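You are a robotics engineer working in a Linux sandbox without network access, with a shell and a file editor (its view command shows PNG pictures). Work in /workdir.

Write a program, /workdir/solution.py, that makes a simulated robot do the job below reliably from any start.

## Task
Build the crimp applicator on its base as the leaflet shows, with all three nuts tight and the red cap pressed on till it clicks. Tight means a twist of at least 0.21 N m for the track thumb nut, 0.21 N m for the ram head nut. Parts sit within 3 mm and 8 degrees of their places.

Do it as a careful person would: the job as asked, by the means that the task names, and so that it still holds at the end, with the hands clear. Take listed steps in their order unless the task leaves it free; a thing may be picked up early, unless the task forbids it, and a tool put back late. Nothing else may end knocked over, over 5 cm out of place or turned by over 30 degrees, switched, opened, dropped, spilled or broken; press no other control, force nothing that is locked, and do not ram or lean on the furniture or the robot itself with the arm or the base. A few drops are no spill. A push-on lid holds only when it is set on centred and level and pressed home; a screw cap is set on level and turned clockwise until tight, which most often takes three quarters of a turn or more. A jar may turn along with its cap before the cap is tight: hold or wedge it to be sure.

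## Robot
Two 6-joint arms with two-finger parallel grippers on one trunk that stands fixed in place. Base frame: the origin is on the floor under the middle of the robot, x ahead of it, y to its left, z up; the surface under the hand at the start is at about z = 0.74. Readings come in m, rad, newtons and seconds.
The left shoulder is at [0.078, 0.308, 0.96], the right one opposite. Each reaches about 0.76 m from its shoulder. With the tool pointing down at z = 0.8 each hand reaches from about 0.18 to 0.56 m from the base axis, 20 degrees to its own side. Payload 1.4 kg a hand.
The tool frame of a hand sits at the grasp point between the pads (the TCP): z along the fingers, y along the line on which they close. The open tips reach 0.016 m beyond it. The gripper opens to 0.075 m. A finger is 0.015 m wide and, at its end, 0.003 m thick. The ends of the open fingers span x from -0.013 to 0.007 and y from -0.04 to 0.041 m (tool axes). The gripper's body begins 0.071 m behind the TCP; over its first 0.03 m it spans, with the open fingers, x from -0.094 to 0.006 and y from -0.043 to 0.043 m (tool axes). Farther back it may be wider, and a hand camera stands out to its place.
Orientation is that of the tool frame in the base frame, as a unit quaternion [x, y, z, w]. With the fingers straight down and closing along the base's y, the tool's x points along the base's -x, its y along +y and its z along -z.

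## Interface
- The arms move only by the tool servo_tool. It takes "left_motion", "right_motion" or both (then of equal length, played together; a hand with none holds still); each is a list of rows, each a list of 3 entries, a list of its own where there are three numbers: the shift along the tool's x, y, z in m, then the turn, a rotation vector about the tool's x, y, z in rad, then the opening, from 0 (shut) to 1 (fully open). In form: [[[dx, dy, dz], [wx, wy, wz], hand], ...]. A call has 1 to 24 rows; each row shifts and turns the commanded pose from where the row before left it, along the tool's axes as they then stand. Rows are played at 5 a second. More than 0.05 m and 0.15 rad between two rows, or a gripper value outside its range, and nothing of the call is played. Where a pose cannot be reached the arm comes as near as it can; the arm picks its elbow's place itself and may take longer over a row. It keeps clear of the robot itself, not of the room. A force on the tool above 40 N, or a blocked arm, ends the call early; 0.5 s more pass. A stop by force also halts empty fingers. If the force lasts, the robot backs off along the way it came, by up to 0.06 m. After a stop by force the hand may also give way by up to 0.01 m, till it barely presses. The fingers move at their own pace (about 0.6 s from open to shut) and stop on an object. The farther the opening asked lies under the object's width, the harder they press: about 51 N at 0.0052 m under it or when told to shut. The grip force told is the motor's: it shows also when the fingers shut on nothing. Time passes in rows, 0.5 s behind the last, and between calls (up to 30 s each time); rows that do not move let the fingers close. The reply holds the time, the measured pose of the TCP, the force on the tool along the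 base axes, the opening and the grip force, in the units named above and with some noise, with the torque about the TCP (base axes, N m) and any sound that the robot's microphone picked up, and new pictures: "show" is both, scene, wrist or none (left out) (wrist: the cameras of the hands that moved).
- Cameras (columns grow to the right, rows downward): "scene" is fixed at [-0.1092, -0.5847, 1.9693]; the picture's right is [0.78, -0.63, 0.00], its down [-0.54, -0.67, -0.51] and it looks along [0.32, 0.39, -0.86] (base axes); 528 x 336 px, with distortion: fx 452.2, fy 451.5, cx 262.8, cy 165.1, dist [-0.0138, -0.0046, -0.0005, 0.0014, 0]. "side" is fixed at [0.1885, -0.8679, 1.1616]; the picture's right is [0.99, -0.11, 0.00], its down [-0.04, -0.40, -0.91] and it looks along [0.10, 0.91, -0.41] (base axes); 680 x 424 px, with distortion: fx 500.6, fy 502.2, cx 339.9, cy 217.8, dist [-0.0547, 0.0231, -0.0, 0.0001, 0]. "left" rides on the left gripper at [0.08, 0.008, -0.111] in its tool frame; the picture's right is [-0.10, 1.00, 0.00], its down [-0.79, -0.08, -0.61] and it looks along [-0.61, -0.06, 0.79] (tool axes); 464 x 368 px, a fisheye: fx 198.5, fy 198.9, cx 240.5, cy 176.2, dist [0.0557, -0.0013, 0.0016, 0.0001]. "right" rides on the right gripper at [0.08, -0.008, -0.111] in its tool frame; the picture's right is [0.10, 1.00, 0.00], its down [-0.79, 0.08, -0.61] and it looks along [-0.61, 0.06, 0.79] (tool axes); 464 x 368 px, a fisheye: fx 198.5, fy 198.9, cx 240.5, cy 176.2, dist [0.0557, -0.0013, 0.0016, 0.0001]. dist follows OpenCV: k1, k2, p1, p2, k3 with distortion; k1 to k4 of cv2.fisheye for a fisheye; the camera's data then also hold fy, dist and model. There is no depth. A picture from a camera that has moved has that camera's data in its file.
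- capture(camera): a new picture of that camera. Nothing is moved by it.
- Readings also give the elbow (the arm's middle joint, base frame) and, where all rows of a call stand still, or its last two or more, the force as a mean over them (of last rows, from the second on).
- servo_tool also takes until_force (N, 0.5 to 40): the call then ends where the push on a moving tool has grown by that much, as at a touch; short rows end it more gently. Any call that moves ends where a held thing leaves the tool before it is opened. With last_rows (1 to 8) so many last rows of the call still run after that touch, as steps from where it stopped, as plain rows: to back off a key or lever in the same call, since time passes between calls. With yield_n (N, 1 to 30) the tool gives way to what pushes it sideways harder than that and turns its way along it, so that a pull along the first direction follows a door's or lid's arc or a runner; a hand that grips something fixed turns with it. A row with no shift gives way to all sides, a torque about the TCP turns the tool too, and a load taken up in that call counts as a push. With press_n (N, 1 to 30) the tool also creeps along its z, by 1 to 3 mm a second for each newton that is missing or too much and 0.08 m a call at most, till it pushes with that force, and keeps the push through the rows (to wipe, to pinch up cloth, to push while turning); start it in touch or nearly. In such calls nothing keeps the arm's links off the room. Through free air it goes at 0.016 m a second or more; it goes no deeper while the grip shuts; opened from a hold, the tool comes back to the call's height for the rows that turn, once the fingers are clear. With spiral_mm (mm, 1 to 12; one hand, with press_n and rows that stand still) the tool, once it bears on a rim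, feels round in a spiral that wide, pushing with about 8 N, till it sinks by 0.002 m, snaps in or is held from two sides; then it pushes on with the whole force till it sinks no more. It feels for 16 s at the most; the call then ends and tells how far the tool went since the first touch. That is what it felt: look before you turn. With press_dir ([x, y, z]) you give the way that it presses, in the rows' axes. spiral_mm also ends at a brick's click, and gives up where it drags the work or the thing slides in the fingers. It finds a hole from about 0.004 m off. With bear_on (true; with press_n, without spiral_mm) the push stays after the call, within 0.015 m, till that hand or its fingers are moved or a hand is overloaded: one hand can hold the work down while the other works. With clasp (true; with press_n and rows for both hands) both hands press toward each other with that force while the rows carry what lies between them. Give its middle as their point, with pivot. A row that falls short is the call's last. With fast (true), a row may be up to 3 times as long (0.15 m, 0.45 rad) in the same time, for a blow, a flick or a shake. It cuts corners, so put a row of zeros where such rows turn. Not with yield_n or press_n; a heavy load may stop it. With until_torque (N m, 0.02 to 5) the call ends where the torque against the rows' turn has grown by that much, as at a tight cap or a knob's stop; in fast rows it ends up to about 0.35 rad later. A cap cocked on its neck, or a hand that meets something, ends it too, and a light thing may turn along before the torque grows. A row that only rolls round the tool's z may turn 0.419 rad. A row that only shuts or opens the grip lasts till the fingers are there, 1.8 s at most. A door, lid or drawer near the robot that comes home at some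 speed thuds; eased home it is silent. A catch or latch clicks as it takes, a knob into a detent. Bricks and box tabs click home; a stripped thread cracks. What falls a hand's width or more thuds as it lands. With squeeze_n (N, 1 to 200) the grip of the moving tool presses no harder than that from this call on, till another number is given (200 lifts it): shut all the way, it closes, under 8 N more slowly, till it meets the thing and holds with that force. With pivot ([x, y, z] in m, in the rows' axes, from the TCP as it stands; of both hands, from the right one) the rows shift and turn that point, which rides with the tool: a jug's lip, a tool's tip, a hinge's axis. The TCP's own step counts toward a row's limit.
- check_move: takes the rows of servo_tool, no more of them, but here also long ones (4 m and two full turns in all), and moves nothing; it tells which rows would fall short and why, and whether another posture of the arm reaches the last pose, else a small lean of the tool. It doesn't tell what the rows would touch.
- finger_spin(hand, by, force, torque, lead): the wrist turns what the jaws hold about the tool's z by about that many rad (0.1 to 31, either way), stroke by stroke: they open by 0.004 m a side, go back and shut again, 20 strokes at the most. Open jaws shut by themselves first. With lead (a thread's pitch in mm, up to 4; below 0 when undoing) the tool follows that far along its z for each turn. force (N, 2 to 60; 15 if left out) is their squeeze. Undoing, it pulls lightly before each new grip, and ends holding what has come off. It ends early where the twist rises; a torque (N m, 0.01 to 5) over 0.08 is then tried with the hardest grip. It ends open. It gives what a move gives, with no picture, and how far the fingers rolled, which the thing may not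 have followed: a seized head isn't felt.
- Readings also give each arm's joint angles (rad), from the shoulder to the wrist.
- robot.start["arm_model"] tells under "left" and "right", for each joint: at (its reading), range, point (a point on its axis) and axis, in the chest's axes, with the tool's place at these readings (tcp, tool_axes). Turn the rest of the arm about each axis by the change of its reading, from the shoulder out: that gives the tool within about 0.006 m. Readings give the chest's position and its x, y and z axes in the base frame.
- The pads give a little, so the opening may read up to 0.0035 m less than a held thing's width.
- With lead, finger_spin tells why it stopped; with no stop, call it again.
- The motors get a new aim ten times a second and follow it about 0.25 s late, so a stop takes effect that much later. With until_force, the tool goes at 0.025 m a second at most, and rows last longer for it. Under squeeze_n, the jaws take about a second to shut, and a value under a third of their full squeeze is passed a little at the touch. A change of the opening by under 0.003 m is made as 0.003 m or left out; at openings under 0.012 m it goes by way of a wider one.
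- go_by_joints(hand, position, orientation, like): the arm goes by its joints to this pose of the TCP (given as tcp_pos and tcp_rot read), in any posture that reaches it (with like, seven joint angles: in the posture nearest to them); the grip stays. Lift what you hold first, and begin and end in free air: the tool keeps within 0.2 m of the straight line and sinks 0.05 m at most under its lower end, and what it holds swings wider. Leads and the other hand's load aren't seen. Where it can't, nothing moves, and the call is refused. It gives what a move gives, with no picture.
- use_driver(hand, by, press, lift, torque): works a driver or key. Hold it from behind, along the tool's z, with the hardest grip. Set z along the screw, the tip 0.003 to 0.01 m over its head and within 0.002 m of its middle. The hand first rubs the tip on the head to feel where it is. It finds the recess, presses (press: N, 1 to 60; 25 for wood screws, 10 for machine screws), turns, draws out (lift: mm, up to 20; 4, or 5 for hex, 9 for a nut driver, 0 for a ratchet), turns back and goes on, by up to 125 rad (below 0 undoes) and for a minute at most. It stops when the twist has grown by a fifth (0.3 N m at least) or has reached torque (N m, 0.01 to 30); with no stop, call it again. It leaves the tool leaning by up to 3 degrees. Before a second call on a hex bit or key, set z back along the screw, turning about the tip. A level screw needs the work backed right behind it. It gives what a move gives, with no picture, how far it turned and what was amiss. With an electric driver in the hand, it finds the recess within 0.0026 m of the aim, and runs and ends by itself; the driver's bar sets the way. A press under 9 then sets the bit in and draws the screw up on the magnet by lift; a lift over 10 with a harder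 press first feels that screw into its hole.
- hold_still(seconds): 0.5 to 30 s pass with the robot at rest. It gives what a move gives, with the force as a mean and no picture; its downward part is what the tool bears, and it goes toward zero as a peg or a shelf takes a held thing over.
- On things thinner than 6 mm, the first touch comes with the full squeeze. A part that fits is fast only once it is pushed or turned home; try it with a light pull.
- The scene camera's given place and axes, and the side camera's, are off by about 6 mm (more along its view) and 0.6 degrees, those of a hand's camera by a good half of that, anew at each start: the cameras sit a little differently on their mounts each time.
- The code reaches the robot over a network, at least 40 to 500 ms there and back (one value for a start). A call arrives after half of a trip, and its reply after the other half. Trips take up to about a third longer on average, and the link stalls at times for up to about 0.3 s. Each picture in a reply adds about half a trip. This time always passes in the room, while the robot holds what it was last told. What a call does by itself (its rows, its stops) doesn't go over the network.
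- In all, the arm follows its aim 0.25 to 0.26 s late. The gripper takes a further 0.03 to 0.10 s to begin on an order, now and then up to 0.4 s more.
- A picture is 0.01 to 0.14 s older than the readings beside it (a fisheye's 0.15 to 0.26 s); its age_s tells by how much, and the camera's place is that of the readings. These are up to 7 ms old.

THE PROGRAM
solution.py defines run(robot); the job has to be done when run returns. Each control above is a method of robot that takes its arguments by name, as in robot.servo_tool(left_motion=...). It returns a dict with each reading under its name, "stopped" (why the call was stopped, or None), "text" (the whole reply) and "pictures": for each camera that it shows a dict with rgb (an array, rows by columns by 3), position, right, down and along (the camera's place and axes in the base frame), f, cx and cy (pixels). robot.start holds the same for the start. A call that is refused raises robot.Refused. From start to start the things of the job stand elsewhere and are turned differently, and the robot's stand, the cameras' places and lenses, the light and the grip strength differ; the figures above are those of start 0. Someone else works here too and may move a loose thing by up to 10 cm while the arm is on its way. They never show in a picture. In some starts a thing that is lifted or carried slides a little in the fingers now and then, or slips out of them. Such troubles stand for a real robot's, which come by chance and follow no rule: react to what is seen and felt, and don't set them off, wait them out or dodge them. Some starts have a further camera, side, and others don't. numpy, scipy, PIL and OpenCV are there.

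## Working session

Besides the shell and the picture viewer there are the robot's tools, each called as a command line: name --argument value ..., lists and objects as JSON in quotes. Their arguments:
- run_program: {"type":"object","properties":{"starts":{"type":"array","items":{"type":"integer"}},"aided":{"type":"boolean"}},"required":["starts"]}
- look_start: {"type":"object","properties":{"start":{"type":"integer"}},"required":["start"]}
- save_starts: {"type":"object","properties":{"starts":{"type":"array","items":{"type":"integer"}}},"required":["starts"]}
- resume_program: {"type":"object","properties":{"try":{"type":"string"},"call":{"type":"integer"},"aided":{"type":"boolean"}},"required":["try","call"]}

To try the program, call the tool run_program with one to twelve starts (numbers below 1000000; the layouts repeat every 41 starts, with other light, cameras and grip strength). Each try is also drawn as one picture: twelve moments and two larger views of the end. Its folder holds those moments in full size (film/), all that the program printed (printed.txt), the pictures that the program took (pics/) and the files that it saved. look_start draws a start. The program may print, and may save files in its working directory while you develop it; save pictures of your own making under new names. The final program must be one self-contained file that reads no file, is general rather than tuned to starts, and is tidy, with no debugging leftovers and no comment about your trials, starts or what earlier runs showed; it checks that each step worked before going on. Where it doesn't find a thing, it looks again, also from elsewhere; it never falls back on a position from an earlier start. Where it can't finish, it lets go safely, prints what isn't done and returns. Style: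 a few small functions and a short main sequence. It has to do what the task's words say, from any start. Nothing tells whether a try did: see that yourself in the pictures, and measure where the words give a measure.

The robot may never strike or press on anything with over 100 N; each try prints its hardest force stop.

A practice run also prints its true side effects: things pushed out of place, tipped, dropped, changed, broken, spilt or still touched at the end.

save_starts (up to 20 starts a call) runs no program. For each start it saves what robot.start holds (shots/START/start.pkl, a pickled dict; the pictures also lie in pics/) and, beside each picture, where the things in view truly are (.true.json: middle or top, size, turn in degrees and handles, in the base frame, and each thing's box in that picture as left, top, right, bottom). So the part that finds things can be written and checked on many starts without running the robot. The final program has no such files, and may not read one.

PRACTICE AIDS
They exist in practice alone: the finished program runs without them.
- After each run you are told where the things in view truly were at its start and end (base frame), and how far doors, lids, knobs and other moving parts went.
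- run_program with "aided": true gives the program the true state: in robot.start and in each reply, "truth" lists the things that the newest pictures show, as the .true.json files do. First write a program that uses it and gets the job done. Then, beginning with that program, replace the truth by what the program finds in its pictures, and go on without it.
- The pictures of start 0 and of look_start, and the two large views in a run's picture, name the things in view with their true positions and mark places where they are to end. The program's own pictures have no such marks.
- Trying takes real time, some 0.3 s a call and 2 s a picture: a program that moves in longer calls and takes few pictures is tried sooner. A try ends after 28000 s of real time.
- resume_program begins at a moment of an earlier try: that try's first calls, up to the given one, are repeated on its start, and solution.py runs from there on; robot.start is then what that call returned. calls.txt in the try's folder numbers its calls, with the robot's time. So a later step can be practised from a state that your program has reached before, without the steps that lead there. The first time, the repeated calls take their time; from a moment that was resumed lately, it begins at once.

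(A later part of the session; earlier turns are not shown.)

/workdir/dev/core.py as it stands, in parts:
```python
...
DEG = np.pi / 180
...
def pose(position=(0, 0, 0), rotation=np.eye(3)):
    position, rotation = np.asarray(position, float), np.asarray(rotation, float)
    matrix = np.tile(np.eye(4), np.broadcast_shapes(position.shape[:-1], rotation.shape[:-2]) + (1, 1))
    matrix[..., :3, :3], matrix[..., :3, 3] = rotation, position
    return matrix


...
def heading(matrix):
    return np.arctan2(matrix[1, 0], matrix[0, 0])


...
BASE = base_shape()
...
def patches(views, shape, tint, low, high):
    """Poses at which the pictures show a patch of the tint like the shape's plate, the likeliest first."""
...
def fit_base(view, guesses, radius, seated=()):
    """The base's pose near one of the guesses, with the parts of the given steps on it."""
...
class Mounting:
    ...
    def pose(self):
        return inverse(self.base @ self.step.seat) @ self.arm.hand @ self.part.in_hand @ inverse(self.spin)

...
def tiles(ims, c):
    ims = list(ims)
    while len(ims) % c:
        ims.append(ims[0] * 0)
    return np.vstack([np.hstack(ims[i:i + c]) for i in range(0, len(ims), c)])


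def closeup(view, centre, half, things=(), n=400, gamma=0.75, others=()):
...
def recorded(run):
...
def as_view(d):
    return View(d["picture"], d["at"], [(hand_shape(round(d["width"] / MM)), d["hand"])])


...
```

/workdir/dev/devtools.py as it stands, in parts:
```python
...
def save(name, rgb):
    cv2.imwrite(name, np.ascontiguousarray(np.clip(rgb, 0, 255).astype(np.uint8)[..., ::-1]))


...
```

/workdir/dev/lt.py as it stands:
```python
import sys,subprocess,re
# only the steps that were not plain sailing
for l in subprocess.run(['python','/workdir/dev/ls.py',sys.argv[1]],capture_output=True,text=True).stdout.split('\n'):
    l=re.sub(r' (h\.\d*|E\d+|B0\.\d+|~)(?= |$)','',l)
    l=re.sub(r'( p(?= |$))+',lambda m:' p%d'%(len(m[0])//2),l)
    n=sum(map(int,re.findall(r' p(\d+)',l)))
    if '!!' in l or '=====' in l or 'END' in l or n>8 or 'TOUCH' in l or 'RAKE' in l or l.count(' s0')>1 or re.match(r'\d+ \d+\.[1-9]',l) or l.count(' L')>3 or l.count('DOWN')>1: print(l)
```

```bash
cd /workdir; cat dev/devtools.py dev/t37.py; python - <<'E'
from PIL import Image
ims=[Image.open('runs/047_start81/pics/%s.png'%n) for n in ['007_left','010_left','012_left','015_left','000_scene']]
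W=Image.new('RGB',(464*3,368*2))
for i,im in enumerate(ims): W.paste(im,((i%3)*464,(i//3)*368))
W.save('v/a.png')
E
```

```text
import pickle, time, os, sys
np.set_printoptions(precision=2, suppress=True, linewidth=220)
T0 = time.time()
NOTE_FILE, LIMIT = [None], [4200]


def note(*words, **kw):
    if NOTE_FILE[0] is None:
        NOTE_FILE[0] = open("log.txt", "w") if "runs" in os.getcwd() else sys.stdout
    print("%4d" % (time.time() - T0), *words, file=NOTE_FILE[0], flush=True, **kw)


def save(name, rgb):
    cv2.imwrite(name, np.ascontiguousarray(np.clip(rgb, 0, 255).astype(np.uint8)[..., ::-1]))


def tiles(ims, c):
    ims = list(ims)
    while len(ims) % c:
        ims.append(ims[0] * 0)
    return np.vstack([np.hstack(ims[i:i + c]) for i in range(0, len(ims), c)])


def closeup(view, centre, half, things=(), n=400, gamma=0.75, others=()):
    d = unit(np.asarray(centre) - view.eye)
    u = unit(np.cross(d, UP if abs(d[2]) < 0.98 else (1, 0, 0))); v = np.cross(d, u)
    g = np.linspace(-half, half, n)
    m = view.project(centre + g[None, :, None] * u + g[:, None, None] * v).astype(np.float32)
    im = cv2.remap(view.image, m, None, cv2.INTER_CUBIC)
    im = (255 * (np.clip(im, 0, 255) / 255) ** gamma).astype(np.uint8)
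    for k, (shape, at) in enumerate(things):
        P = carry(at, view.visible(shape, at, [t for j, t in enumerate(things) if j != k] + list(others))[0]) - view.eye
        P = P[P @ d > 0.01]
        P = P / (P @ d)[:, None] * norm(centre - view.eye)
        for q in (np.c_[P @ u, P @ v] + half) / (2 * half) * (n - 1):
            if np.abs(q).max() < 2000:
                cv2.circle(im, (int(q[0] * 16), int(q[1] * 16)), 13, ((0, 255, 0), (255, 0, 255), (0, 255, 255))[k % 3], -1, cv2.LINE_AA, 4)
    return im


class Counted:
    def __init__(self, robot, first=0):
        self.robot, self.calls, self.start, self.Refused, self.pics = robot, first, robot.start, robot.Refused, None

    def __getattr__(self, name):
        if name.startswith("__"):
        def call(**kw):
            self.calls += 1
            if time.time() - T0 > LIMIT[0] or os.path.exists("/workdir/STOP"):
                raise SystemExit("time limit")
            return getattr(self.robot, name)(**kw)
        return call


def checkpoint(name, bench):
    robot = bench.arms[0].robot
    state = dict(calls=robot.calls, pics=getattr(robot, "pics", None) or {s: robot.start["pictures"][s] for s in ("left", "right")}, arms=[{k: v for k, v in a.__dict__.items() if k not in ("robot", "reply", "load", "sight")} for a in bench.arms],
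                 base=bench.base, first_base=bench.first_base, boards=bench.boards, loose=[(p.kind.name, p.at, p.merit) for p in bench.loose],
                 seated=[STEPS.index(s) for s in bench.seated], stale=bench.stale)
    if state["pics"]["left"]["rgb"].size > 10:
        state["pics"] = {s: dict(p, rgb=np.zeros_like(p["rgb"])[:1, :1], shape=p["rgb"].shape) for s, p in state["pics"].items()}
    pickle.dump(state, open(f"cp_{name}.pkl", "wb"))
    note("CHECKPOINT", name, robot.calls)


def restore(robot, path):
    state = pickle.load(open(path, "rb")) if isinstance(path, str) else path
    robot = Counted(robot, state["calls"])
    robot.pics = state.get("pics") or {s: pickle.load(open("/workdir/shots/37/start.pkl", "rb"))["pictures"][s] for s in ("left", "right")}
    arms = []
    for d in state["arms"]:
        a = Arm.__new__(Arm); a.heard = ""; a.__dict__.update(d, robot=robot, load=None, reply=robot.start); arms.append(a)
        pic = robot.pics[a.side]
        a.sight = View(dict(pic, rgb=np.zeros(pic.get("shape", pic["rgb"].shape), np.uint8)), a.told_mount)
    bench = Bench(arms, state["first_base"])
    kinds = {s.kind.name: s.kind for s in STEPS}
    bench.base, bench.boards, bench.stale = state["base"], state["boards"], state.get("stale", False)
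    bench.loose = [Part(kinds[n], at, *(rest or [1.0])) for n, at, *rest in state["loose"]]
    bench.seated = [STEPS[i] for i in state["seated"]]
    return bench


def note_parts(bench, parts=None):
    note("parts", " | ".join("%s %.2f %s t%.0f" % (p.kind.name, p.merit, str((carry(inverse(bench.first_base), p.centre)[:2] / MM).round().astype(int).tolist()).replace(" ", ""),
                                                    np.arccos(np.clip(p.at[2, 2], -1, 1)) / DEG) for p in parts or bench.loose))


def truth_note(bench, arm, kind, at):
    same = [t for t in getattr(arm, "truth", None) or [] if kind.name.split()[-1] in t["name"] and kind.name.split()[0] in t["name"]]
    if not same:
        return ""
    t = min(same, key=lambda t: norm(np.array(t["centre"]) - kind.centre(at)))
    return "TRUTH d %s tilt %s/%.0f" % (((kind.centre(at) - t["centre"]) / MM).round(1), t.get("tilt"), np.arccos(np.clip(at[2, 2], -1, 1)) / DEG)


def mmdeg(step):
    return np.r_[step[:3] / MM, step[3:] / DEG]


IMS = []


def show(view, shape, at, more=(), half=None):
    half = half or max(0.03, 0.6 * norm(np.ptp(shape.bounds, axis=0)))
    IMS.append(closeup(view, carry(at, shape.bounds.mean(0)), half, [(shape, at), *more], 240))
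    if "runs" in os.getcwd():
        save("sheet%d.png" % ((len(IMS) - 1) // 24), tiles(IMS[(len(IMS) - 1) // 24 * 24:], 6))


def record(arm, reply):
    arm.truth = reply.get("truth")
    if "runs" in os.getcwd() and hasattr(arm.robot, "calls"):
        picture = dict(reply["pictures"][arm.side])
        picture["rgb"] = cv2.imencode(".png", picture["rgb"])[1]
        with open("views.pkl", "ab") as f:
            pickle.dump(dict(call=arm.robot.calls, side=arm.side, picture=picture, at=arm.hand @ arm.mount, hand=arm.hand, width=arm.width, truth=reply.get("truth"),
                             load=arm.load and (arm.load.kind.name, arm.load.in_hand)), f)


def recorded(run):
    out = []
    with open(f"/workdir/runs/{run}/views.pkl", "rb") as f:
        while True:
            try:
                d = pickle.load(f)
            except EOFError:
                return out
            d["picture"]["rgb"] = cv2.imdecode(d["picture"]["rgb"], 1)
            out.append(d)


def as_view(d):
    return View(d["picture"], d["at"], [(hand_shape(round(d["width"] / MM)), d["hand"])])


def held_truth(arm, base):
    truth, kind = getattr(arm, "truth", None) or [], arm.load.kind
    tb = [t for t in truth if "base" in t["name"]]
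    same = [t for t in truth if kind.name.split()[-1] in t["name"] and kind.name.split()[0] in t["name"]]
    if tb and same:
        tb = shift(*tb[0]["centre"][:2], TABLE_Z) @ turn("z", (tb[0]["yaw"] + 90) * DEG)
        mine = kind.centre(inverse(base) @ arm.hand @ arm.load.in_hand)
        note("  TRUE error", min((mine - carry(inverse(tb), np.array(t["centre"])) for t in same), key=norm) / MM)
import sys; sys.path.insert(0,'/workdir/dev')
import core
from core import *
class Rb: start=pickle.load(open('/workdir/shots/37/start.pkl','rb')); Refused=Exception
def cps(run): return {l.split()[2]:int(l.split()[3]) for l in open(f'/workdir/runs/{run}/log.txt') if 'CHECKPOINT' in l}
def after(run,k,n):
    c=cps(run)[str(k)]; return [d for d in recorded(run) if d['call']>c][:n]
if __name__=='__main__':
    run='045_start26'; bench=restore(Rb,f'runs/{run}/cp_18.pkl'); part=bench.loose[0]
    R=after(run,18,17); views=[as_view(d) for d in R[:2]]
    t=time.time(); f,level=recognise(bench,part,views); print(time.time()-t,f.support,f.likeness,level,carry(inverse(bench.base),part.kind.centre(f.at)))
    ims=[closeup(v,part.kind.centre(f.at),0.03,[(part.shape,f.at)],300) for v in views]
    locate(bench,[as_view(d) for d in R[3:]],[part],0.34); note_parts(bench)
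    part.at,part.level=f.at,level
    try: plan(bench,part,STEPS[19])
    except Trouble as e: print(e)
    save('v/a.png',np.hstack(ims))
    for run,k in (('045_start30',2),('045_start33',1)):
        bench=restore(Rb,f'runs/{run}/cp_{k}.pkl'); step=STEPS[k+1]; part=[p for p in bench.loose if p.kind is step.kind][0]
        views=[as_view(d) for d in after(run,k,2)]
        f,level=recognise(bench,part,views); part.at,part.level=f.at,level
        t=time.time(); plan(bench,part,step); print(time.time()-t)
```

View /workdir/v/a.png

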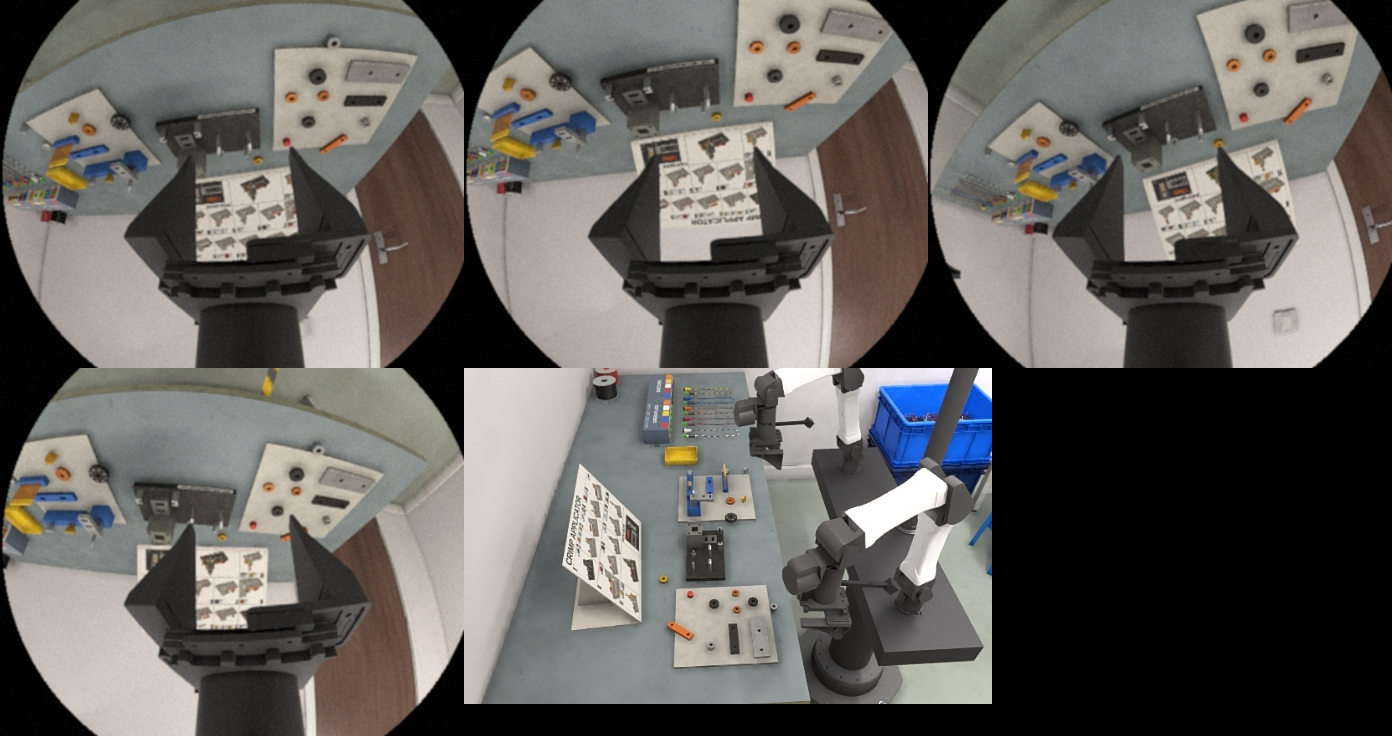

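```bash
cd /workdir/dev; cat > t50.py <<'E'
from t37 import *
R=recorded('047_start81'); ims=[]
for d in R:
    view=as_view(d)
    gs=patches([view], BASE, (0, 0, -1), (0.22, -0.36), (0.8, 0.4))
    f=fit_base(view,gs,22)
    print(f.support,f.likeness,f.count,f.at[:3,3],heading(f.at)/DEG,np.arccos(f.at[2,2])/DEG)
    ims.append(closeup(view,f.at[:3,3]+[0,0,.03],0.14,[(BASE,f.at)],420))
save('/workdir/v/a.png',tiles(ims,3))
E
OMP_NUM_THREADS=1 python t50.py; cd ..; grep -h search runs/04[4-7]*/log.txt | awk '{printf "%.2f/%.2f ", $3,$4}'
```

```text
0.22893710987372534 0.27108214331454916 732 [0.56 0.   0.74] 1.728500898976186 4.429989416338841
0.18162871226284608 0.20130155553769827 796 [0.55 0.   0.74] 2.505327310094813 2.793407526804155
0.21163450940963466 0.34506522128209566 813 [ 0.57 -0.    0.72] -0.896793934389466 4.299656965946545
0.20935989632898414 0.2666682390366537 733 [0.57 0.01 0.74] 3.4889744671683256 7.5097914726347135
0.1927860075734898 0.26578283542540015 820 [ 0.56 -0.01  0.73] 0.11049242271995145 3.3373122281480447
0.38/0.50 0.44/0.50 0.38/0.49 0.39/0.49 0.38/0.47 0.52/0.57 0.44/0.60 0.52/0.57 0.49/0.56 0.50/0.58 0.51/0.58 0.48/0.53 0.48/0.55 0.50/0.55 0.31/0.47 0.42/0.55 0.30/0.47 0.30/0.47 0.31/0.47 0.30/0.45 0.33/0.43 0.31/0.42 0.38/0.44 0.39/0.51 0.37/0.48 0.36/0.45 0.33/0.41 0.35/0.43 0.34/0.44 0.35/0.43 0.33/0.43 0.32/0.40 0.33/0.43 0.54/0.60 0.52/0.60 0.56/0.62 0.56/0.62 0.54/0.59 0.54/0.61 0.55/0.61 0.37/0.43 0.46/0.52 0.38/0.46 0.38/0.48 0.46/0.56 0.49/0.55 0.46/0.51 0.44/0.52 0.47/0.56 0.44/0.54 0.42/0.48 0.44/0.56 0.42/0.51 0.42/0.52 0.33/0.44 0.51/0.60 0.35/0.46 0.34/0.45 0.41/0.54 0.49/0.59 0.44/0.57 0.44/0.54 0.45/0.55 0.34/0.44 0.46/0.54 0.36/0.50 0.36/0.49 0.35/0.47 0.35/0.50 0.36/0.46 0.35/0.48 0.35/0.47 0.36/0.50 0.34/0.48 0.39/0.49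 0.36/0.49 0.34/0.46 0.44/0.50 0.51/0.56 0.43/0.52 0.44/0.52 0.44/0.55 0.43/0.53 0.42/0.54 0.43/0.53 0.25/0.36 0.20/0.27 0.40/0.47 0.44/0.56 0.42/0.51 0.40/0.49 0.47/0.55 0.37/0.47 0.46/0.53 0.49/0.56 0.45/0.53 0.33/0.44 0.56/0.63 0.33/0.46 0.35/0.44 0.34/0.46 0.49/0.56 0.49/0.54 0.50/0.59 0.51/0.59 0.53/0.58 0.49/0.57 0.49/0.58 0.48/0.55 0.48/0.58 0.49/0.56 0.53/0.59 0.51/0.56 0.49/0.60 0.47/0.58 0.38/0.53 0.46/0.56 0.47/0.57 0.50/0.61 0.39/0.56 0.42/0.57 0.41/0.56 0.42/0.58 0.42/0.56 0.39/0.56 0.42/0.59 0.38/0.55 0.38/0.55 0.41/0.57 0.38/0.55 0.40/0.57 0.41/0.56 0.35/0.42 0.45/0.53 0.37/0.49 0.38/0.51 0.45/0.55 0.43/0.57 0.47/0.56 0.47/0.57 0.45/0.52 0.51/0.56 0.44/0.51 0.41/0.52 0.41/0.47 0.40/0.50 0.41/0.49 0.40/0.48 0.40/0.48 0.41/0.47 0.41/0.49 0.41/0.51 0.43/0.50 0.38/0.47 0.42/0.49 0.23/0.27 0.18/0.20 0.21/0.35 0.21/0.27 0.19/0.27 
```

View /workdir/v/a.png

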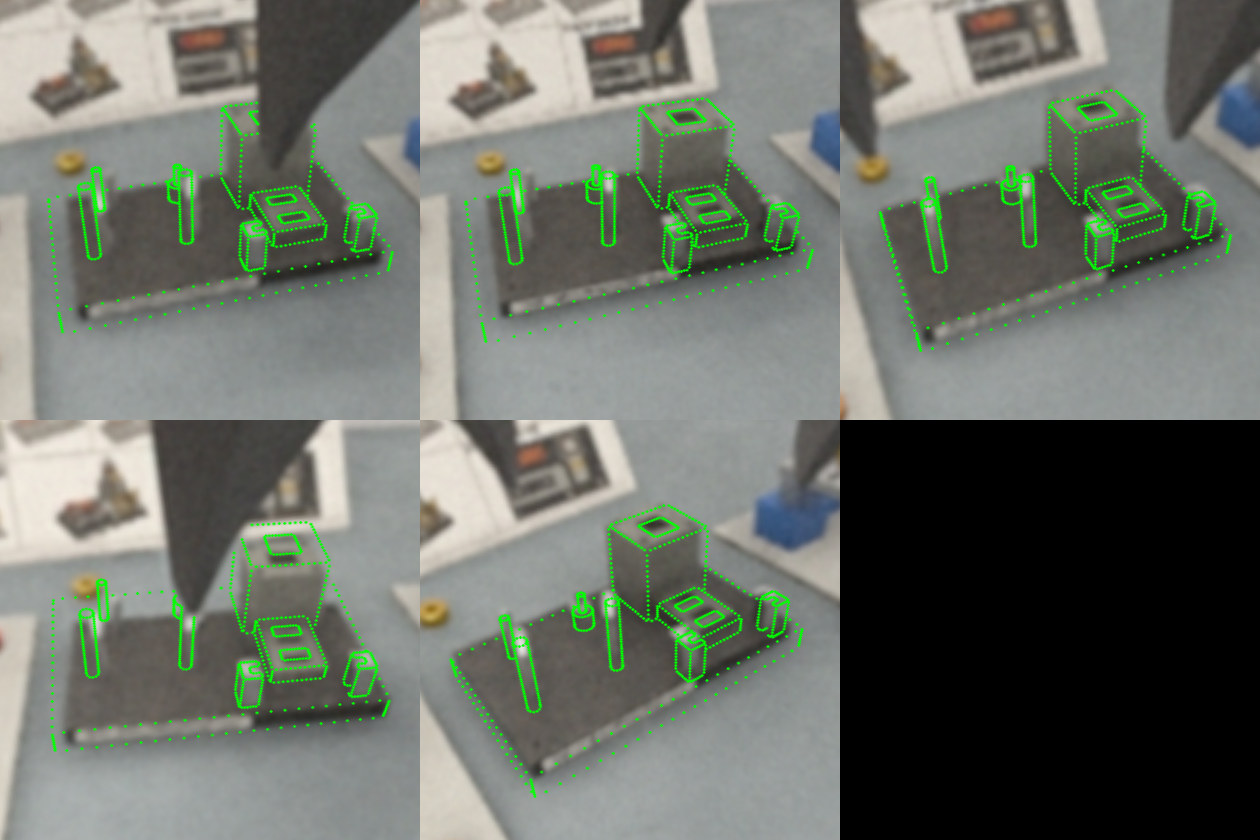

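```bash
cd /workdir/dev; cat > t50.py <<'E'
from t37 import *
R=recorded('047_start81'); ims=[]
for d in R:
    view=as_view(d)
    gs=patches([view], BASE, (0, 0, -1), (0.22, -0.36), (0.8, 0.4))
    t=time.time()
    out=[]
    for z in (-0.08,-0.04,0,0.04,0.08,0.12):
        f=fit_base(view,[pose((g[:3,3]-view.eye)*z)@g for g in gs[:4]],22); out.append(f)
    print([round(f.support,2) for f in out],time.time()-t)
    f=max(out,key=lambda f:f.support)
    print(f.support,f.likeness,f.count,f.at[:3,3],heading(f.at)/DEG,np.arccos(f.at[2,2])/DEG)
    ims.append(closeup(view,f.at[:3,3]+[0,0,.03],0.14,[(BASE,f.at)],420))
save('/workdir/v/a.png',tiles(ims,3))
E
OMP_NUM_THREADS=1 python t50.py
```

```text
[np.float64(0.14), np.float64(0.18), np.float64(0.23), np.float64(0.34), np.float64(0.34), np.float64(0.34)] 2.301243782043457
0.3384933393044849 0.4204644650829082 735 [ 0.58 -0.01  0.72] 0.9144402504153896 1.8135792430721531
[np.float64(0.16), np.float64(0.17), np.float64(0.18), np.float64(0.34), np.float64(0.34), np.float64(0.34)] 2.5850398540496826
0.33644279788098763 0.46474419901995867 786 [ 0.58 -0.01  0.72] 0.4824352485095062 2.2313785404763253
[np.float64(0.19), np.float64(0.17), np.float64(0.21), np.float64(0.23), np.float64(0.36), np.float64(0.36)] 2.5701451301574707
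0.3625993474932412 0.4813536490609885 827 [ 0.58 -0.01  0.72] 0.64580820856979 2.54430278117635
[np.float64(0.18), np.float64(0.17), np.float64(0.21), np.float64(0.38), np.float64(0.39), np.float64(0.38)] 2.1663973331451416
0.38515763104873174 0.4827567652652138 760 [ 0.58 -0.    0.72] 0.5241225628722529 1.9446523061134309
[np.float64(0.15), np.float64(0.2), np.float64(0.19), np.float64(0.36), np.float64(0.36), np.float64(0.36)] 2.2218027114868164
0.3645627722081775 0.46590263552782013 820 [ 0.58 -0.01  0.72] 0.2003267864441495 3.2826175389903334
```

```bash
cd /workdir; python dev/lt.py 047 | cut -c1-420; cat src/m_mounting.py
```

```text
===== 047_start18
268 2.0 insulation anvil: ex.38/.58 pl13.7[RLR] hv.3/.49 DOWN ex.39/.61 pl9.1[LR] hv.54/.67 DOWN ex.43/.63 pl1.4[R] hv.5/.43 p2 s0.47/0.37
1339 END
===== 047_start2
233 2.0 insulation anvil: ex.28/.52 pl1.8[R] hv.52/.58 p2 s0.42/0.61 s0.47/0.32
272 3.0 feed lever: ex.80/.92 pl10.2[LL] hv.74/.90 DOWN ex.78/.91 pl4.1[L] hv.75/.92 <stopped in row 19 (left hand): the held thing left > !!the left arm was stopped
314 3.1 feed lever: ex.78/.90 pl9.4[LL] hv.76/.90 DOWN ex.78/.89 pl4.1[L] hv.76/.92 p1 s0.64/0.50
1083 16.0 wire dial: ex.49/.76 pl4.5[R] hv.54/.81 p10 L-0.1 s0.46/0.20
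1573 END
===== 047_start25
589 11.0 thumb nut: ex.47/.75 pl1.6[L] hv.59/.87 <stopped in row 4 (left hand): the held thing left t> !!the left arm was stopped
607 11.1 thumb nut: ex.49/.83 pl1.6[L] hv.62/.93 p1 d-0.1 p1 d0.3 p1 screwl,90,t22 S6.04/3 s0.45/0.21
1199 19.0 head nut: ex.48/.69 pl1.5[R] hv.36/.68 p1 d0.4 p1 d0.4 p1 d0.4 p1 d0.4 p1 d0.5 p1 d0.7 thud'] screwr,75,t22 !!the head nut is not between the fingers
1262 19.1 head nut: screwr,75,t22 !!the head nut is not between the fingers
1271 19.2 head nut: screwr,75,t22 !!the head nut is not between the fingers
1281 19.3 head nut: screwr,75,t22 !!the head nut is not between the fingers
1291 19.4 head nut: screwr,75,t22 !!the head nut is not between the fingers
1299 19.5 head nut: screwr,75,t22 !!the head nut is not between the fingers
1308 19.6 head nut: screwr,75,t22 !!the head nut is not between the fingers
1316 19.7 head nut: screwr,75,t22 !!the head nut is not between the fingers
1325 19.8 head nut: screwr,75,t22 !!the head nut is not between the fingers
1334 19.9 head nut: screwr,75,t22 !!the head nut is not between the fingers
1343 19.10 head nut: screwr,75,t22 !!the head nut is not between the fingers
1353 19.11 head nut: screwr,75,t22 !!the head nut is not between the fingers
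1363 19.12 head nut: screwr,75,t22 !!the head nut is not between the fingers
1372 19.13 head nut: screwr,75,t22 !!the head nut is not between the fingers
1382 END
===== 047_start27
221 1.0 wire anvil: ex.47/.77 RAKE hv.57/.81 ex.50/.76 pl15.9[RR] hv.51/.87 DOWN ex.56/.73 pl9.2[R] hv.59/.86 p1 d5.5 L-0.3 s0.37/0.24
764 12.0 thumb nut: ex.27/.30 !!the thumb nut is not where it was
772 12.1 thumb nut: ex.56/.82 pl0.5[L] hv.68/.88 p1 d4.7 screwr,195,t8 S6.12/3 s0.28/0.26
947 13.0 ram: ex.39/.61 pl5.2[L] hv.13/.10 !!the ram is not under the hand
963 13.1 ram: ex.46/.65 pl7.2[L] hv.59/.69 p1 L-1.0 s0.53/0.23
1167 19.0 head nut: ex.45/.73 pl1.2[R] hv.2/.63 p18 screwr,180,t8 !!the right arm can't reach there
1252 19.1 head nut: screwr,180,t8 !!the right arm can't reach there
1256 19.2 head nut: screwr,180,t8 !!the right arm can't reach there
1259 19.3 head nut: screwr,180,t8 !!the right arm can't reach there
1262 19.4 head nut: screwr,180,t8 !!the right arm can't reach there
1264 19.5 head nut: screwr,180,t8 !!the right arm can't reach there
1268 19.6 head nut: screwr,180,t8 !!the right arm can't reach there
1271 19.7 head nut: screwr,180,t8 !!the right arm can't reach there
1273 19.8 head nut: screwr,180,t8 !!the right arm can't reach there
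1276 19.9 head nut: screwr,180,t8 !!the right arm can't reach there
1279 19.10 head nut: screwr,180,t8 !!the right arm can't reach there
1282 19.11 head nut: screwr,180,t8 !!the right arm can't reach there
1285 19.12 head nut: screwr,180,t8 !!the right arm can't reach there
1288 19.13 head nut: screwr,180,t8 !!the right arm can't reach there
1292 END
===== 047_start34
===== 047_start67
1180 END
===== 047_start71
270 3.0 feed lever: ex.48/.80 pl22.4[LR] pl16.5[LL] pl13.6[LL] hv.64/.80 DOWN ex.73/.89 pl20.6[LR] pl14.7[RL] pl8.3[L] hv.77/.91 p1 L11.2 L11.1 d7.1 L10.9 L10.5 L8.5 d7.6 p1 L11.5 L11.1 d7.1 L11.0 L10.1 L9.2 d7.3 p1 L11.3 L11.2 d6.9 L11.0 L10.3 L9.3 d7.6 !!the feed lever does not go in
398 3.1 feed lever: DOWN ex.76/.91 pl15.7[R] pl12.6[R] pl6.8[L] hv.77/.94 p1 L10.7 L9.9 L9.1 L7.9 d8.0 p1 L9.5 L8.9 L8.2 d8.1 p1 d2.0 p1 d-0.6 p1 L10.4 L9.8 L9.9 L8.2 d8.0 !!the feed lever does not go in
473 3.2 feed lever: p1 L11.7 L11.5 d7.1 L10.3 L9.8 L8.8 d7.8 p1 d2.0 p2 L11.5 L11.6 d7.4 L10.7 L10.4 L9.5 d7.8 p1 d1.7 p1 L11.5 L11.6 d7.1 L10.8 L10.4 L9.2 d7.9 !!the feed lever does not go in
544 3.3 feed lever: p1 L11.2 L11.0 L10.8 L10.3 L8.6 d7.7 p1 d2.1 p1 L10.0 L8.9 L8.0 d8.0 p1 d1.9 p1 d0.1 p1 L10.5 L10.2 L8.8 L8.3 d8.3 !!the feed lever does not go in
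619 3.4 feed lever: p1 L11.1 L10.6 L10.4 L9.9 L8.9 d8.0 p1 d1.6 p1 L11.3 L10.5 L10.1 L9.8 L9.1 d7.8 p1 L10.3 L9.6 L8.7 L7.5 d8.0 !!the feed lever does not go in
692 3.5 feed lever: p1 L10.5 L10.0 L9.1 L8.4 d7.8 p1 L10.9 L10.2 L9.5 L8.9 d7.8 p1 L11.2 L10.8 L10.2 L9.4 L8.6 d7.7 !!the feed lever does not go in
760 3.6 feed lever: p4 L11.8 L11.9 d7.0 L10.3 L10.2 L8.9 d8.0 p1 L10.9 L9.7 L8.6 L8.0 d8.3 p1 d0.2 p1 L11.4 L10.8 L10.0 L9.5 L8.4 d8.4 !!the feed lever does not go in
843 3.7 feed lever: p1 L10.9 L10.9 L9.8 L8.6 d8.0 p1 L11.7 L11.5 d7.4 L10.6 L10.3 L9.2 d8.1 p1 L10.8 L10.3 L9.2 L8.0 d8.3 !!the feed lever does not go in
908 3.8 feed lever: p2 L10.9 L10.7 L10.0 L8.9 d7.8 p4 L11.2 L10.8 L10.4 L9.3 L8.2 d8.3 p2 d0.7 p4 L10.4 L10.3 L9.6 L8.6 d8.2 !!the feed lever does not go in
987 3.9 feed lever: p1 L10.5 L10.3 L9.5 L8.3 d7.7 p1 d0.7 p1 d2.2 p2 L11.0 L10.6 L10.3 L10.1 L8.2 d7.6 p1 d1.7 p1 L10.6 L10.3 L10.0 L8.5 d7.8 !!the feed lever does not go in
1057 3.10 feed lever: p1 L10.7 L9.5 L9.1 L8.8 d8.2 p1 d1.5 p1 L10.3 L10.3 L8.7 L8.6 d7.7 p1 d2.0 p1 d1.8 p1 d1.5 p1 L9.9 L9.4 L8.1 d8.2 !!the feed lever does not go in
1130 3.11 feed lever: p1 L10.6 L10.2 L8.9 L8.6 d8.0 p1 d0.5 p1 L10.5 L10.0 L9.6 L8.2 d8.2 p1 L10.6 L9.8 L9.6 L8.2 d7.9 !!the feed lever does not go in
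1195 3.12 feed lever: p1 L11.1 L10.9 L9.9 L9.9 L8.5 d7.7 p1 d2.0 p1 L10.9 L10.4 L10.1 L8.6 d7.8 p1 L11.7 L11.0 d7.5 L10.6 L9.8 L9.0 d8.1 !!the feed lever does not go in
1259 3.13 feed lever: p1 L11.0 L10.6 L10.0 L9.9 L8.8 d7.9 p1 d1.7 p1 L11.2 L11.1 d7.3 L10.2 L9.8 L8.4 d8.0 p1 d2.0 p1 L11.3 L11.2 d7.4 L10.1 L9.9 L8.7 d8.2 !!the feed lever does not go in DOWN
1337 END
===== 047_start81


# ---------------------------------------------------------------- setting a held part on its pins or in its slot

CATCH, SCATTER = 1.1 * MM, 0.8 * MM
WIND_UP = FRICTION * np.array([-2.5, -2.5, -0.5, 1, 1, 0])[:, None]


def stud_base(bench, step, view):
    """The base's pose as the view has it; for the parts that go on the ram, as the ram tells it, which has some play."""
    base = bench.see_base(view)
    if step.entry < RAM_TOP:
        return base
    others = [(shape, base @ inverse(bench.base) @ at) for shape, at in bench.applicator(RAM_STEP)]
    found = fit(RAM.shape, base @ RAM_STEP.seat, [view], spread((0.4, 0.4, 0.3), (0.5, 0.5, 1.3)), others)
    note("  ram", round(found.support, 2), found.count, mmdeg(gap(found.at, base @ RAM_STEP.seat)))
    return found.at @ inverse(RAM_STEP.seat) if found.support > 0.3 else base


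class Mounting:
    """A held part on its way into its place. Heights are those of its underside over the table, in mm."""

    def __init__(self, bench, arm, step, spin):
        self.bench, self.arm, self.step, self.spin, self.part = bench, arm, step, spin, arm.load
        self.base, self.belief, self.landings = bench.base, np.ones(700), []

    def hand_for(self, height, offset=(0, 0, 0)):
        over = shift(offset[0], offset[1], (height - self.step.place[2]) * MM) @ self.step.seat @ turn("z", offset[2])
        return self.base @ over @ self.spin @ inverse(self.part.in_hand)

    @property
    def pose(self):
        return inverse(self.base @ self.step.seat) @ self.arm.hand @ self.part.in_hand @ inverse(self.spin)

    @property
    def height(self):
        return self.pose[2, 3] / MM + self.step.place[2]

    @property
    def offset(self):
        return np.r_[self.pose[:2, 3], heading(self.pose)]

    def measure(self):
        """Finds the base and the held part in one picture, so that the arm's own errors drop out."""
        arm, view = self.arm, self.arm.look()
        self.base = stud_base(self.bench, self.step, view)
        others = [(shape, self.base @ inverse(self.bench.base) @ at) for shape, at in self.bench.applicator()]
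        fit_held(arm, view, others)
        show(view, self.part.shape, arm.hand @ self.part.in_hand, [(BASE, self.base)])
        held_truth(arm, self.base)

    def peck(self, offset, force=4.0):
        """Brings every joint to its angle from the same side, then lowers the part by the shoulder alone."""
        arm, goal = self.arm, self.hand_for(self.step.entry, offset)
        joints = arm.joints_for(goal)
        joints = arm.joints_for(goal @ inverse(arm.hand_at(joints, 1.0)) @ arm.hand_at(joints))
        aim = arm.aim_for(joints)
        lower = aim + SHOULDER * (FRICTION[1] + np.array([-0.5, 0, 0.4])[:, None] * DEG)
        press = lower[-1] + arm.strain(joints, -force * UP)
        if not arm.send([*(aim - 0.7 * DEG * SHOULDER + WIND_UP), *lower, press], rest=1):
            raise Trouble("the part met something hard")
        arm.pass_through(joints - DEG)
        arm.read(arm.reply)

    @property
    def depth(self):
        return self.step.entry - self.height

    @property
    def is_home(self):
        return self.height < self.step.place[2] + 2.5

    def seen_depth(self):
        """How far the part is in by the camera, which the arm's give does not deceive."""
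        base = self.base
        with contextlib.suppress(Surprise):
            self.measure()
        depth, self.base = self.depth, base
        note("  depth by camera %.1f" % depth)
        return depth

    def is_in(self):
        """Whether the part has found its hole. A nut sinks only as far as the thread's beginning."""
        if self.part.kind not in NUTS:
            return self.depth >= 6.5 or (self.depth > 2 and self.seen_depth() > 2.8)
        dropped = len(self.landings) > 0 and self.depth > max(np.median(self.landings), -2.5) + 3.3
        return dropped or (self.depth > 1.2 and self.seen_depth() > 0.6)

    def enter(self):
        """Pecks where the hole is likeliest to be, given the pecks that failed, till the part sinks in."""
        span = 0 if self.part.kind.is_round else self.step.span * MM
        ray = self.base[:3, :3].T @ (self.arm.hand @ self.arm.mount)[:3, 2]
        rng = np.random.default_rng(0)
        errors = np.vstack([np.diag([0.6 * MM, 0.6 * MM, 0.6 * DEG * (span > 0)]), 1.3 * MM * ray * [1, 1, 0]])
        holes = rng.normal(size=(len(self.belief), 4)) @ errors * rng.choice([1, 1, 2.2], (len(self.belief), 1))

        def chance(aims, blur):
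            apart = aims[..., None, :] - holes
            miss = np.hypot(np.abs(apart[..., 0]) + np.abs(apart[..., 2]) * span, apart[..., 1])
            return 0.9 / (1 + np.exp(np.minimum((miss - CATCH) / blur, 50)))

        self.belief, drift = np.sqrt(self.belief), np.zeros(3)
        for count in range(1, 9):
            aim = holes[(chance(holes, 0.6 * SCATTER) @ self.belief).argmax()]
            self.peck(aim - drift)
            note("  peck aim", aim / (MM, MM, DEG), "got", self.offset / (MM, MM, DEG), "h %.1f" % (self.height - self.step.entry), "F", self.arm.force)
            if self.is_in() or self.height > self.step.entry + 6:
                return self.height < self.step.entry and norm(self.offset[:2]) < 7 * MM
            miss = self.offset - aim
            self.landings.append(self.depth)
            drift += miss * (0.8 if norm(miss[:2]) > 3 * MM else 1 / (count + 1))
            self.belief *= 1 - chance(self.offset, 0.25 * MM)
        return False

    def sink(self, height, offset, force=4.0, shake=0):
        path = self.arm.straight(self.hand_for(self.height, offset), self.hand_for(max(height, self.step.place[2]), offset), 4 * MM)
        if not shake:
            self.arm.follow(path, free=False, rest=0)
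        self.arm.bear(path[-1], -force * UP, shake)
        note("  lower", self.offset / (MM, MM, DEG), "h %.1f" % (self.height - self.step.place[2]), "F", self.arm.force)

    def lower(self):
        """Takes the part down its pins or slot, shaking it past what it catches on. Tells if it got well in."""
        entry, seat, offset = self.step.entry, self.step.place[2], self.offset
        for shake in (0, 1):
            if self.depth < 9:
                self.sink(entry - 12, offset, shake=shake)
        if self.depth < 9 and self.seen_depth() < 5.5:
            return False
        if not self.is_home:
            self.sink(seat, offset)
        for shake, share in ((1, 0), (2, -0.5)):
            if not self.is_home:
                height = self.height
                self.arm.glide(self.hand_for(min(height + 4, entry - 6), share * offset), free=False, rest=0)
                self.sink(height - 6 * shake, share * offset, 4.0 + 2 * shake, shake)
                if not self.is_home and self.height < height - 4:
                    self.sink(seat, share * offset)
        return True

    def press_home(self):
        """Pushes ever harder till the part is heard to snap on."""
        for force in (5, 8, 11, 15, 19, 24):
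            if "snap" not in self.arm.heard:
                self.arm.bear(self.arm.joints_for(self.hand_for(self.step.place[2], self.offset)), -force * UP)
                note("  press", force, self.offset / (MM, MM, DEG), "h %.1f" % (self.height - self.step.place[2]), "F", self.arm.force)
        if "snap" not in self.arm.heard:
            raise Trouble(f"the {self.part.kind.name} does not click")

    def come_over(self):
        """Brings the part over its place, by way of a look from above all that stands on the base."""
        arm, hover = self.arm, self.step.entry + HOVER
        rise = max(carry(at, shape.vertices)[:, 2].max() for shape, at in self.bench.applicator()) - TABLE_Z - hover * MM
        self.bench.call_on(arm)
        if rise > 0:
            arm.travel(arm.exits(arm.joints_for(self.hand_for(hover)))[int(rise > 0.02)], self.bench.obstacles(arm))
            self.measure()
        arm.travel(arm.joints_for(self.hand_for(hover)), self.bench.obstacles(arm))

    def go_up(self):
        with contextlib.suppress(Trouble):
            self.arm.glide(raised(self.arm.hand, (self.step.entry + HOVER - self.height) * MM), pace=5 * MM, free=False)

    def go_in(self, last_try):
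        """Puts the part in from over its place. Tells whether it can be let go of."""
        self.measure()
        if not self.enter():
            return False
        if self.part.kind is CAP:
            self.press_home()
        if self.part.kind in (CAP, *NUTS):
            return True
        if not self.lower():
            return False
        enough = self.step.entry - self.step.place[2] - 3
        leans = self.spin[2, 2] ** 2 < 0.995
        return self.is_home or self.seen_depth() > (min(8.5, enough) if last_try or leans else enough)

    def run(self):
        """Puts the part in and lets go of it. Tells whether it was felt to reach its seat."""
        self.arm.heard = ""
        self.come_over()
        try:
            for attempt in range(3):
                if attempt:
                    self.go_up()
                    self.arm.glide(self.hand_for(self.step.entry + HOVER), pace=5 * MM)
                if self.go_in(attempt == 2):
                    break
            else:
                raise Trouble(f"the {self.part.kind.name} does not go in")
        except Trouble:
            self.go_up()
            raise
        felt_home = self.is_home
        self.bench.seated.append(self.step)
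        self.bench.turns = 0.0
        let_go(self.arm, LEAVING_SLACK)
        return felt_home


def seat_fits(bench, step, view):
    """The part's fits in the view: in its seat, and at steps higher up on its pins or in its slot."""
    base = bench.see_base(view)
    seat, others = base @ step.seat, [(shape, base @ inverse(bench.base) @ at) for shape, at in bench.applicator(step)]
    fits = [fit(step.kind.shape, raised(seat, height * MM), [view], spread((0.4, 0.4, 0.8), (1.5, 1.5, 1.5)), others, (3, 2, 2, 1.5, 1.5))
            for height in (0, *np.arange(5, step.entry - step.place[2] + 4, 2.5))]
    note("  seat", fits[0].count, mmdeg(gap(fits[0].at, seat)), "like %.2f" % fits[0].likeness, np.array([each.support for each in fits]))
    show(view, step.kind.shape, fits[0].at)
    return fits


def check_seat(bench, arm, step, felt_home):
    """Makes sure by the camera that the part sits in its place; if it does not, it counts as loose again."""
    centre, views, fits = step.kind.centre(bench.base @ step.seat), [], []
    for number in range(4):
        views.append(look_at(arm, bench, centre, [view.eye for view in views], step) if number else arm.look())
        with contextlib.suppress(Surprise):
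            row = seat_fits(bench, step, views[-1])
            if row[0].count > 15:
                fits.append(row)
                low, *highs = np.mean([[each.support * (each.count > 15) for each in row] for row in fits], 0)
                if low > (max(0.25, max(highs) - 0.08) if felt_home else max(0.3, *highs)) and row[0].likeness > 0.35:
                    return
    if not fits:
        raise Surprise("the base is not where it was")
    caught = max(highs) > max(low + (0.15 if felt_home else 0.05), 0.28)
    if caught or max(row[0].likeness for row in fits) < (0.25 if felt_home else 0.4):
        bench.seated.remove(step)
        bench.loose.append(Part(step.kind, fits[-1][1 + np.argmax(highs)].at, float(caught), level=False))
        raise (Trouble if caught else Surprise)(f"the {step.kind.name} is not in its seat")
```

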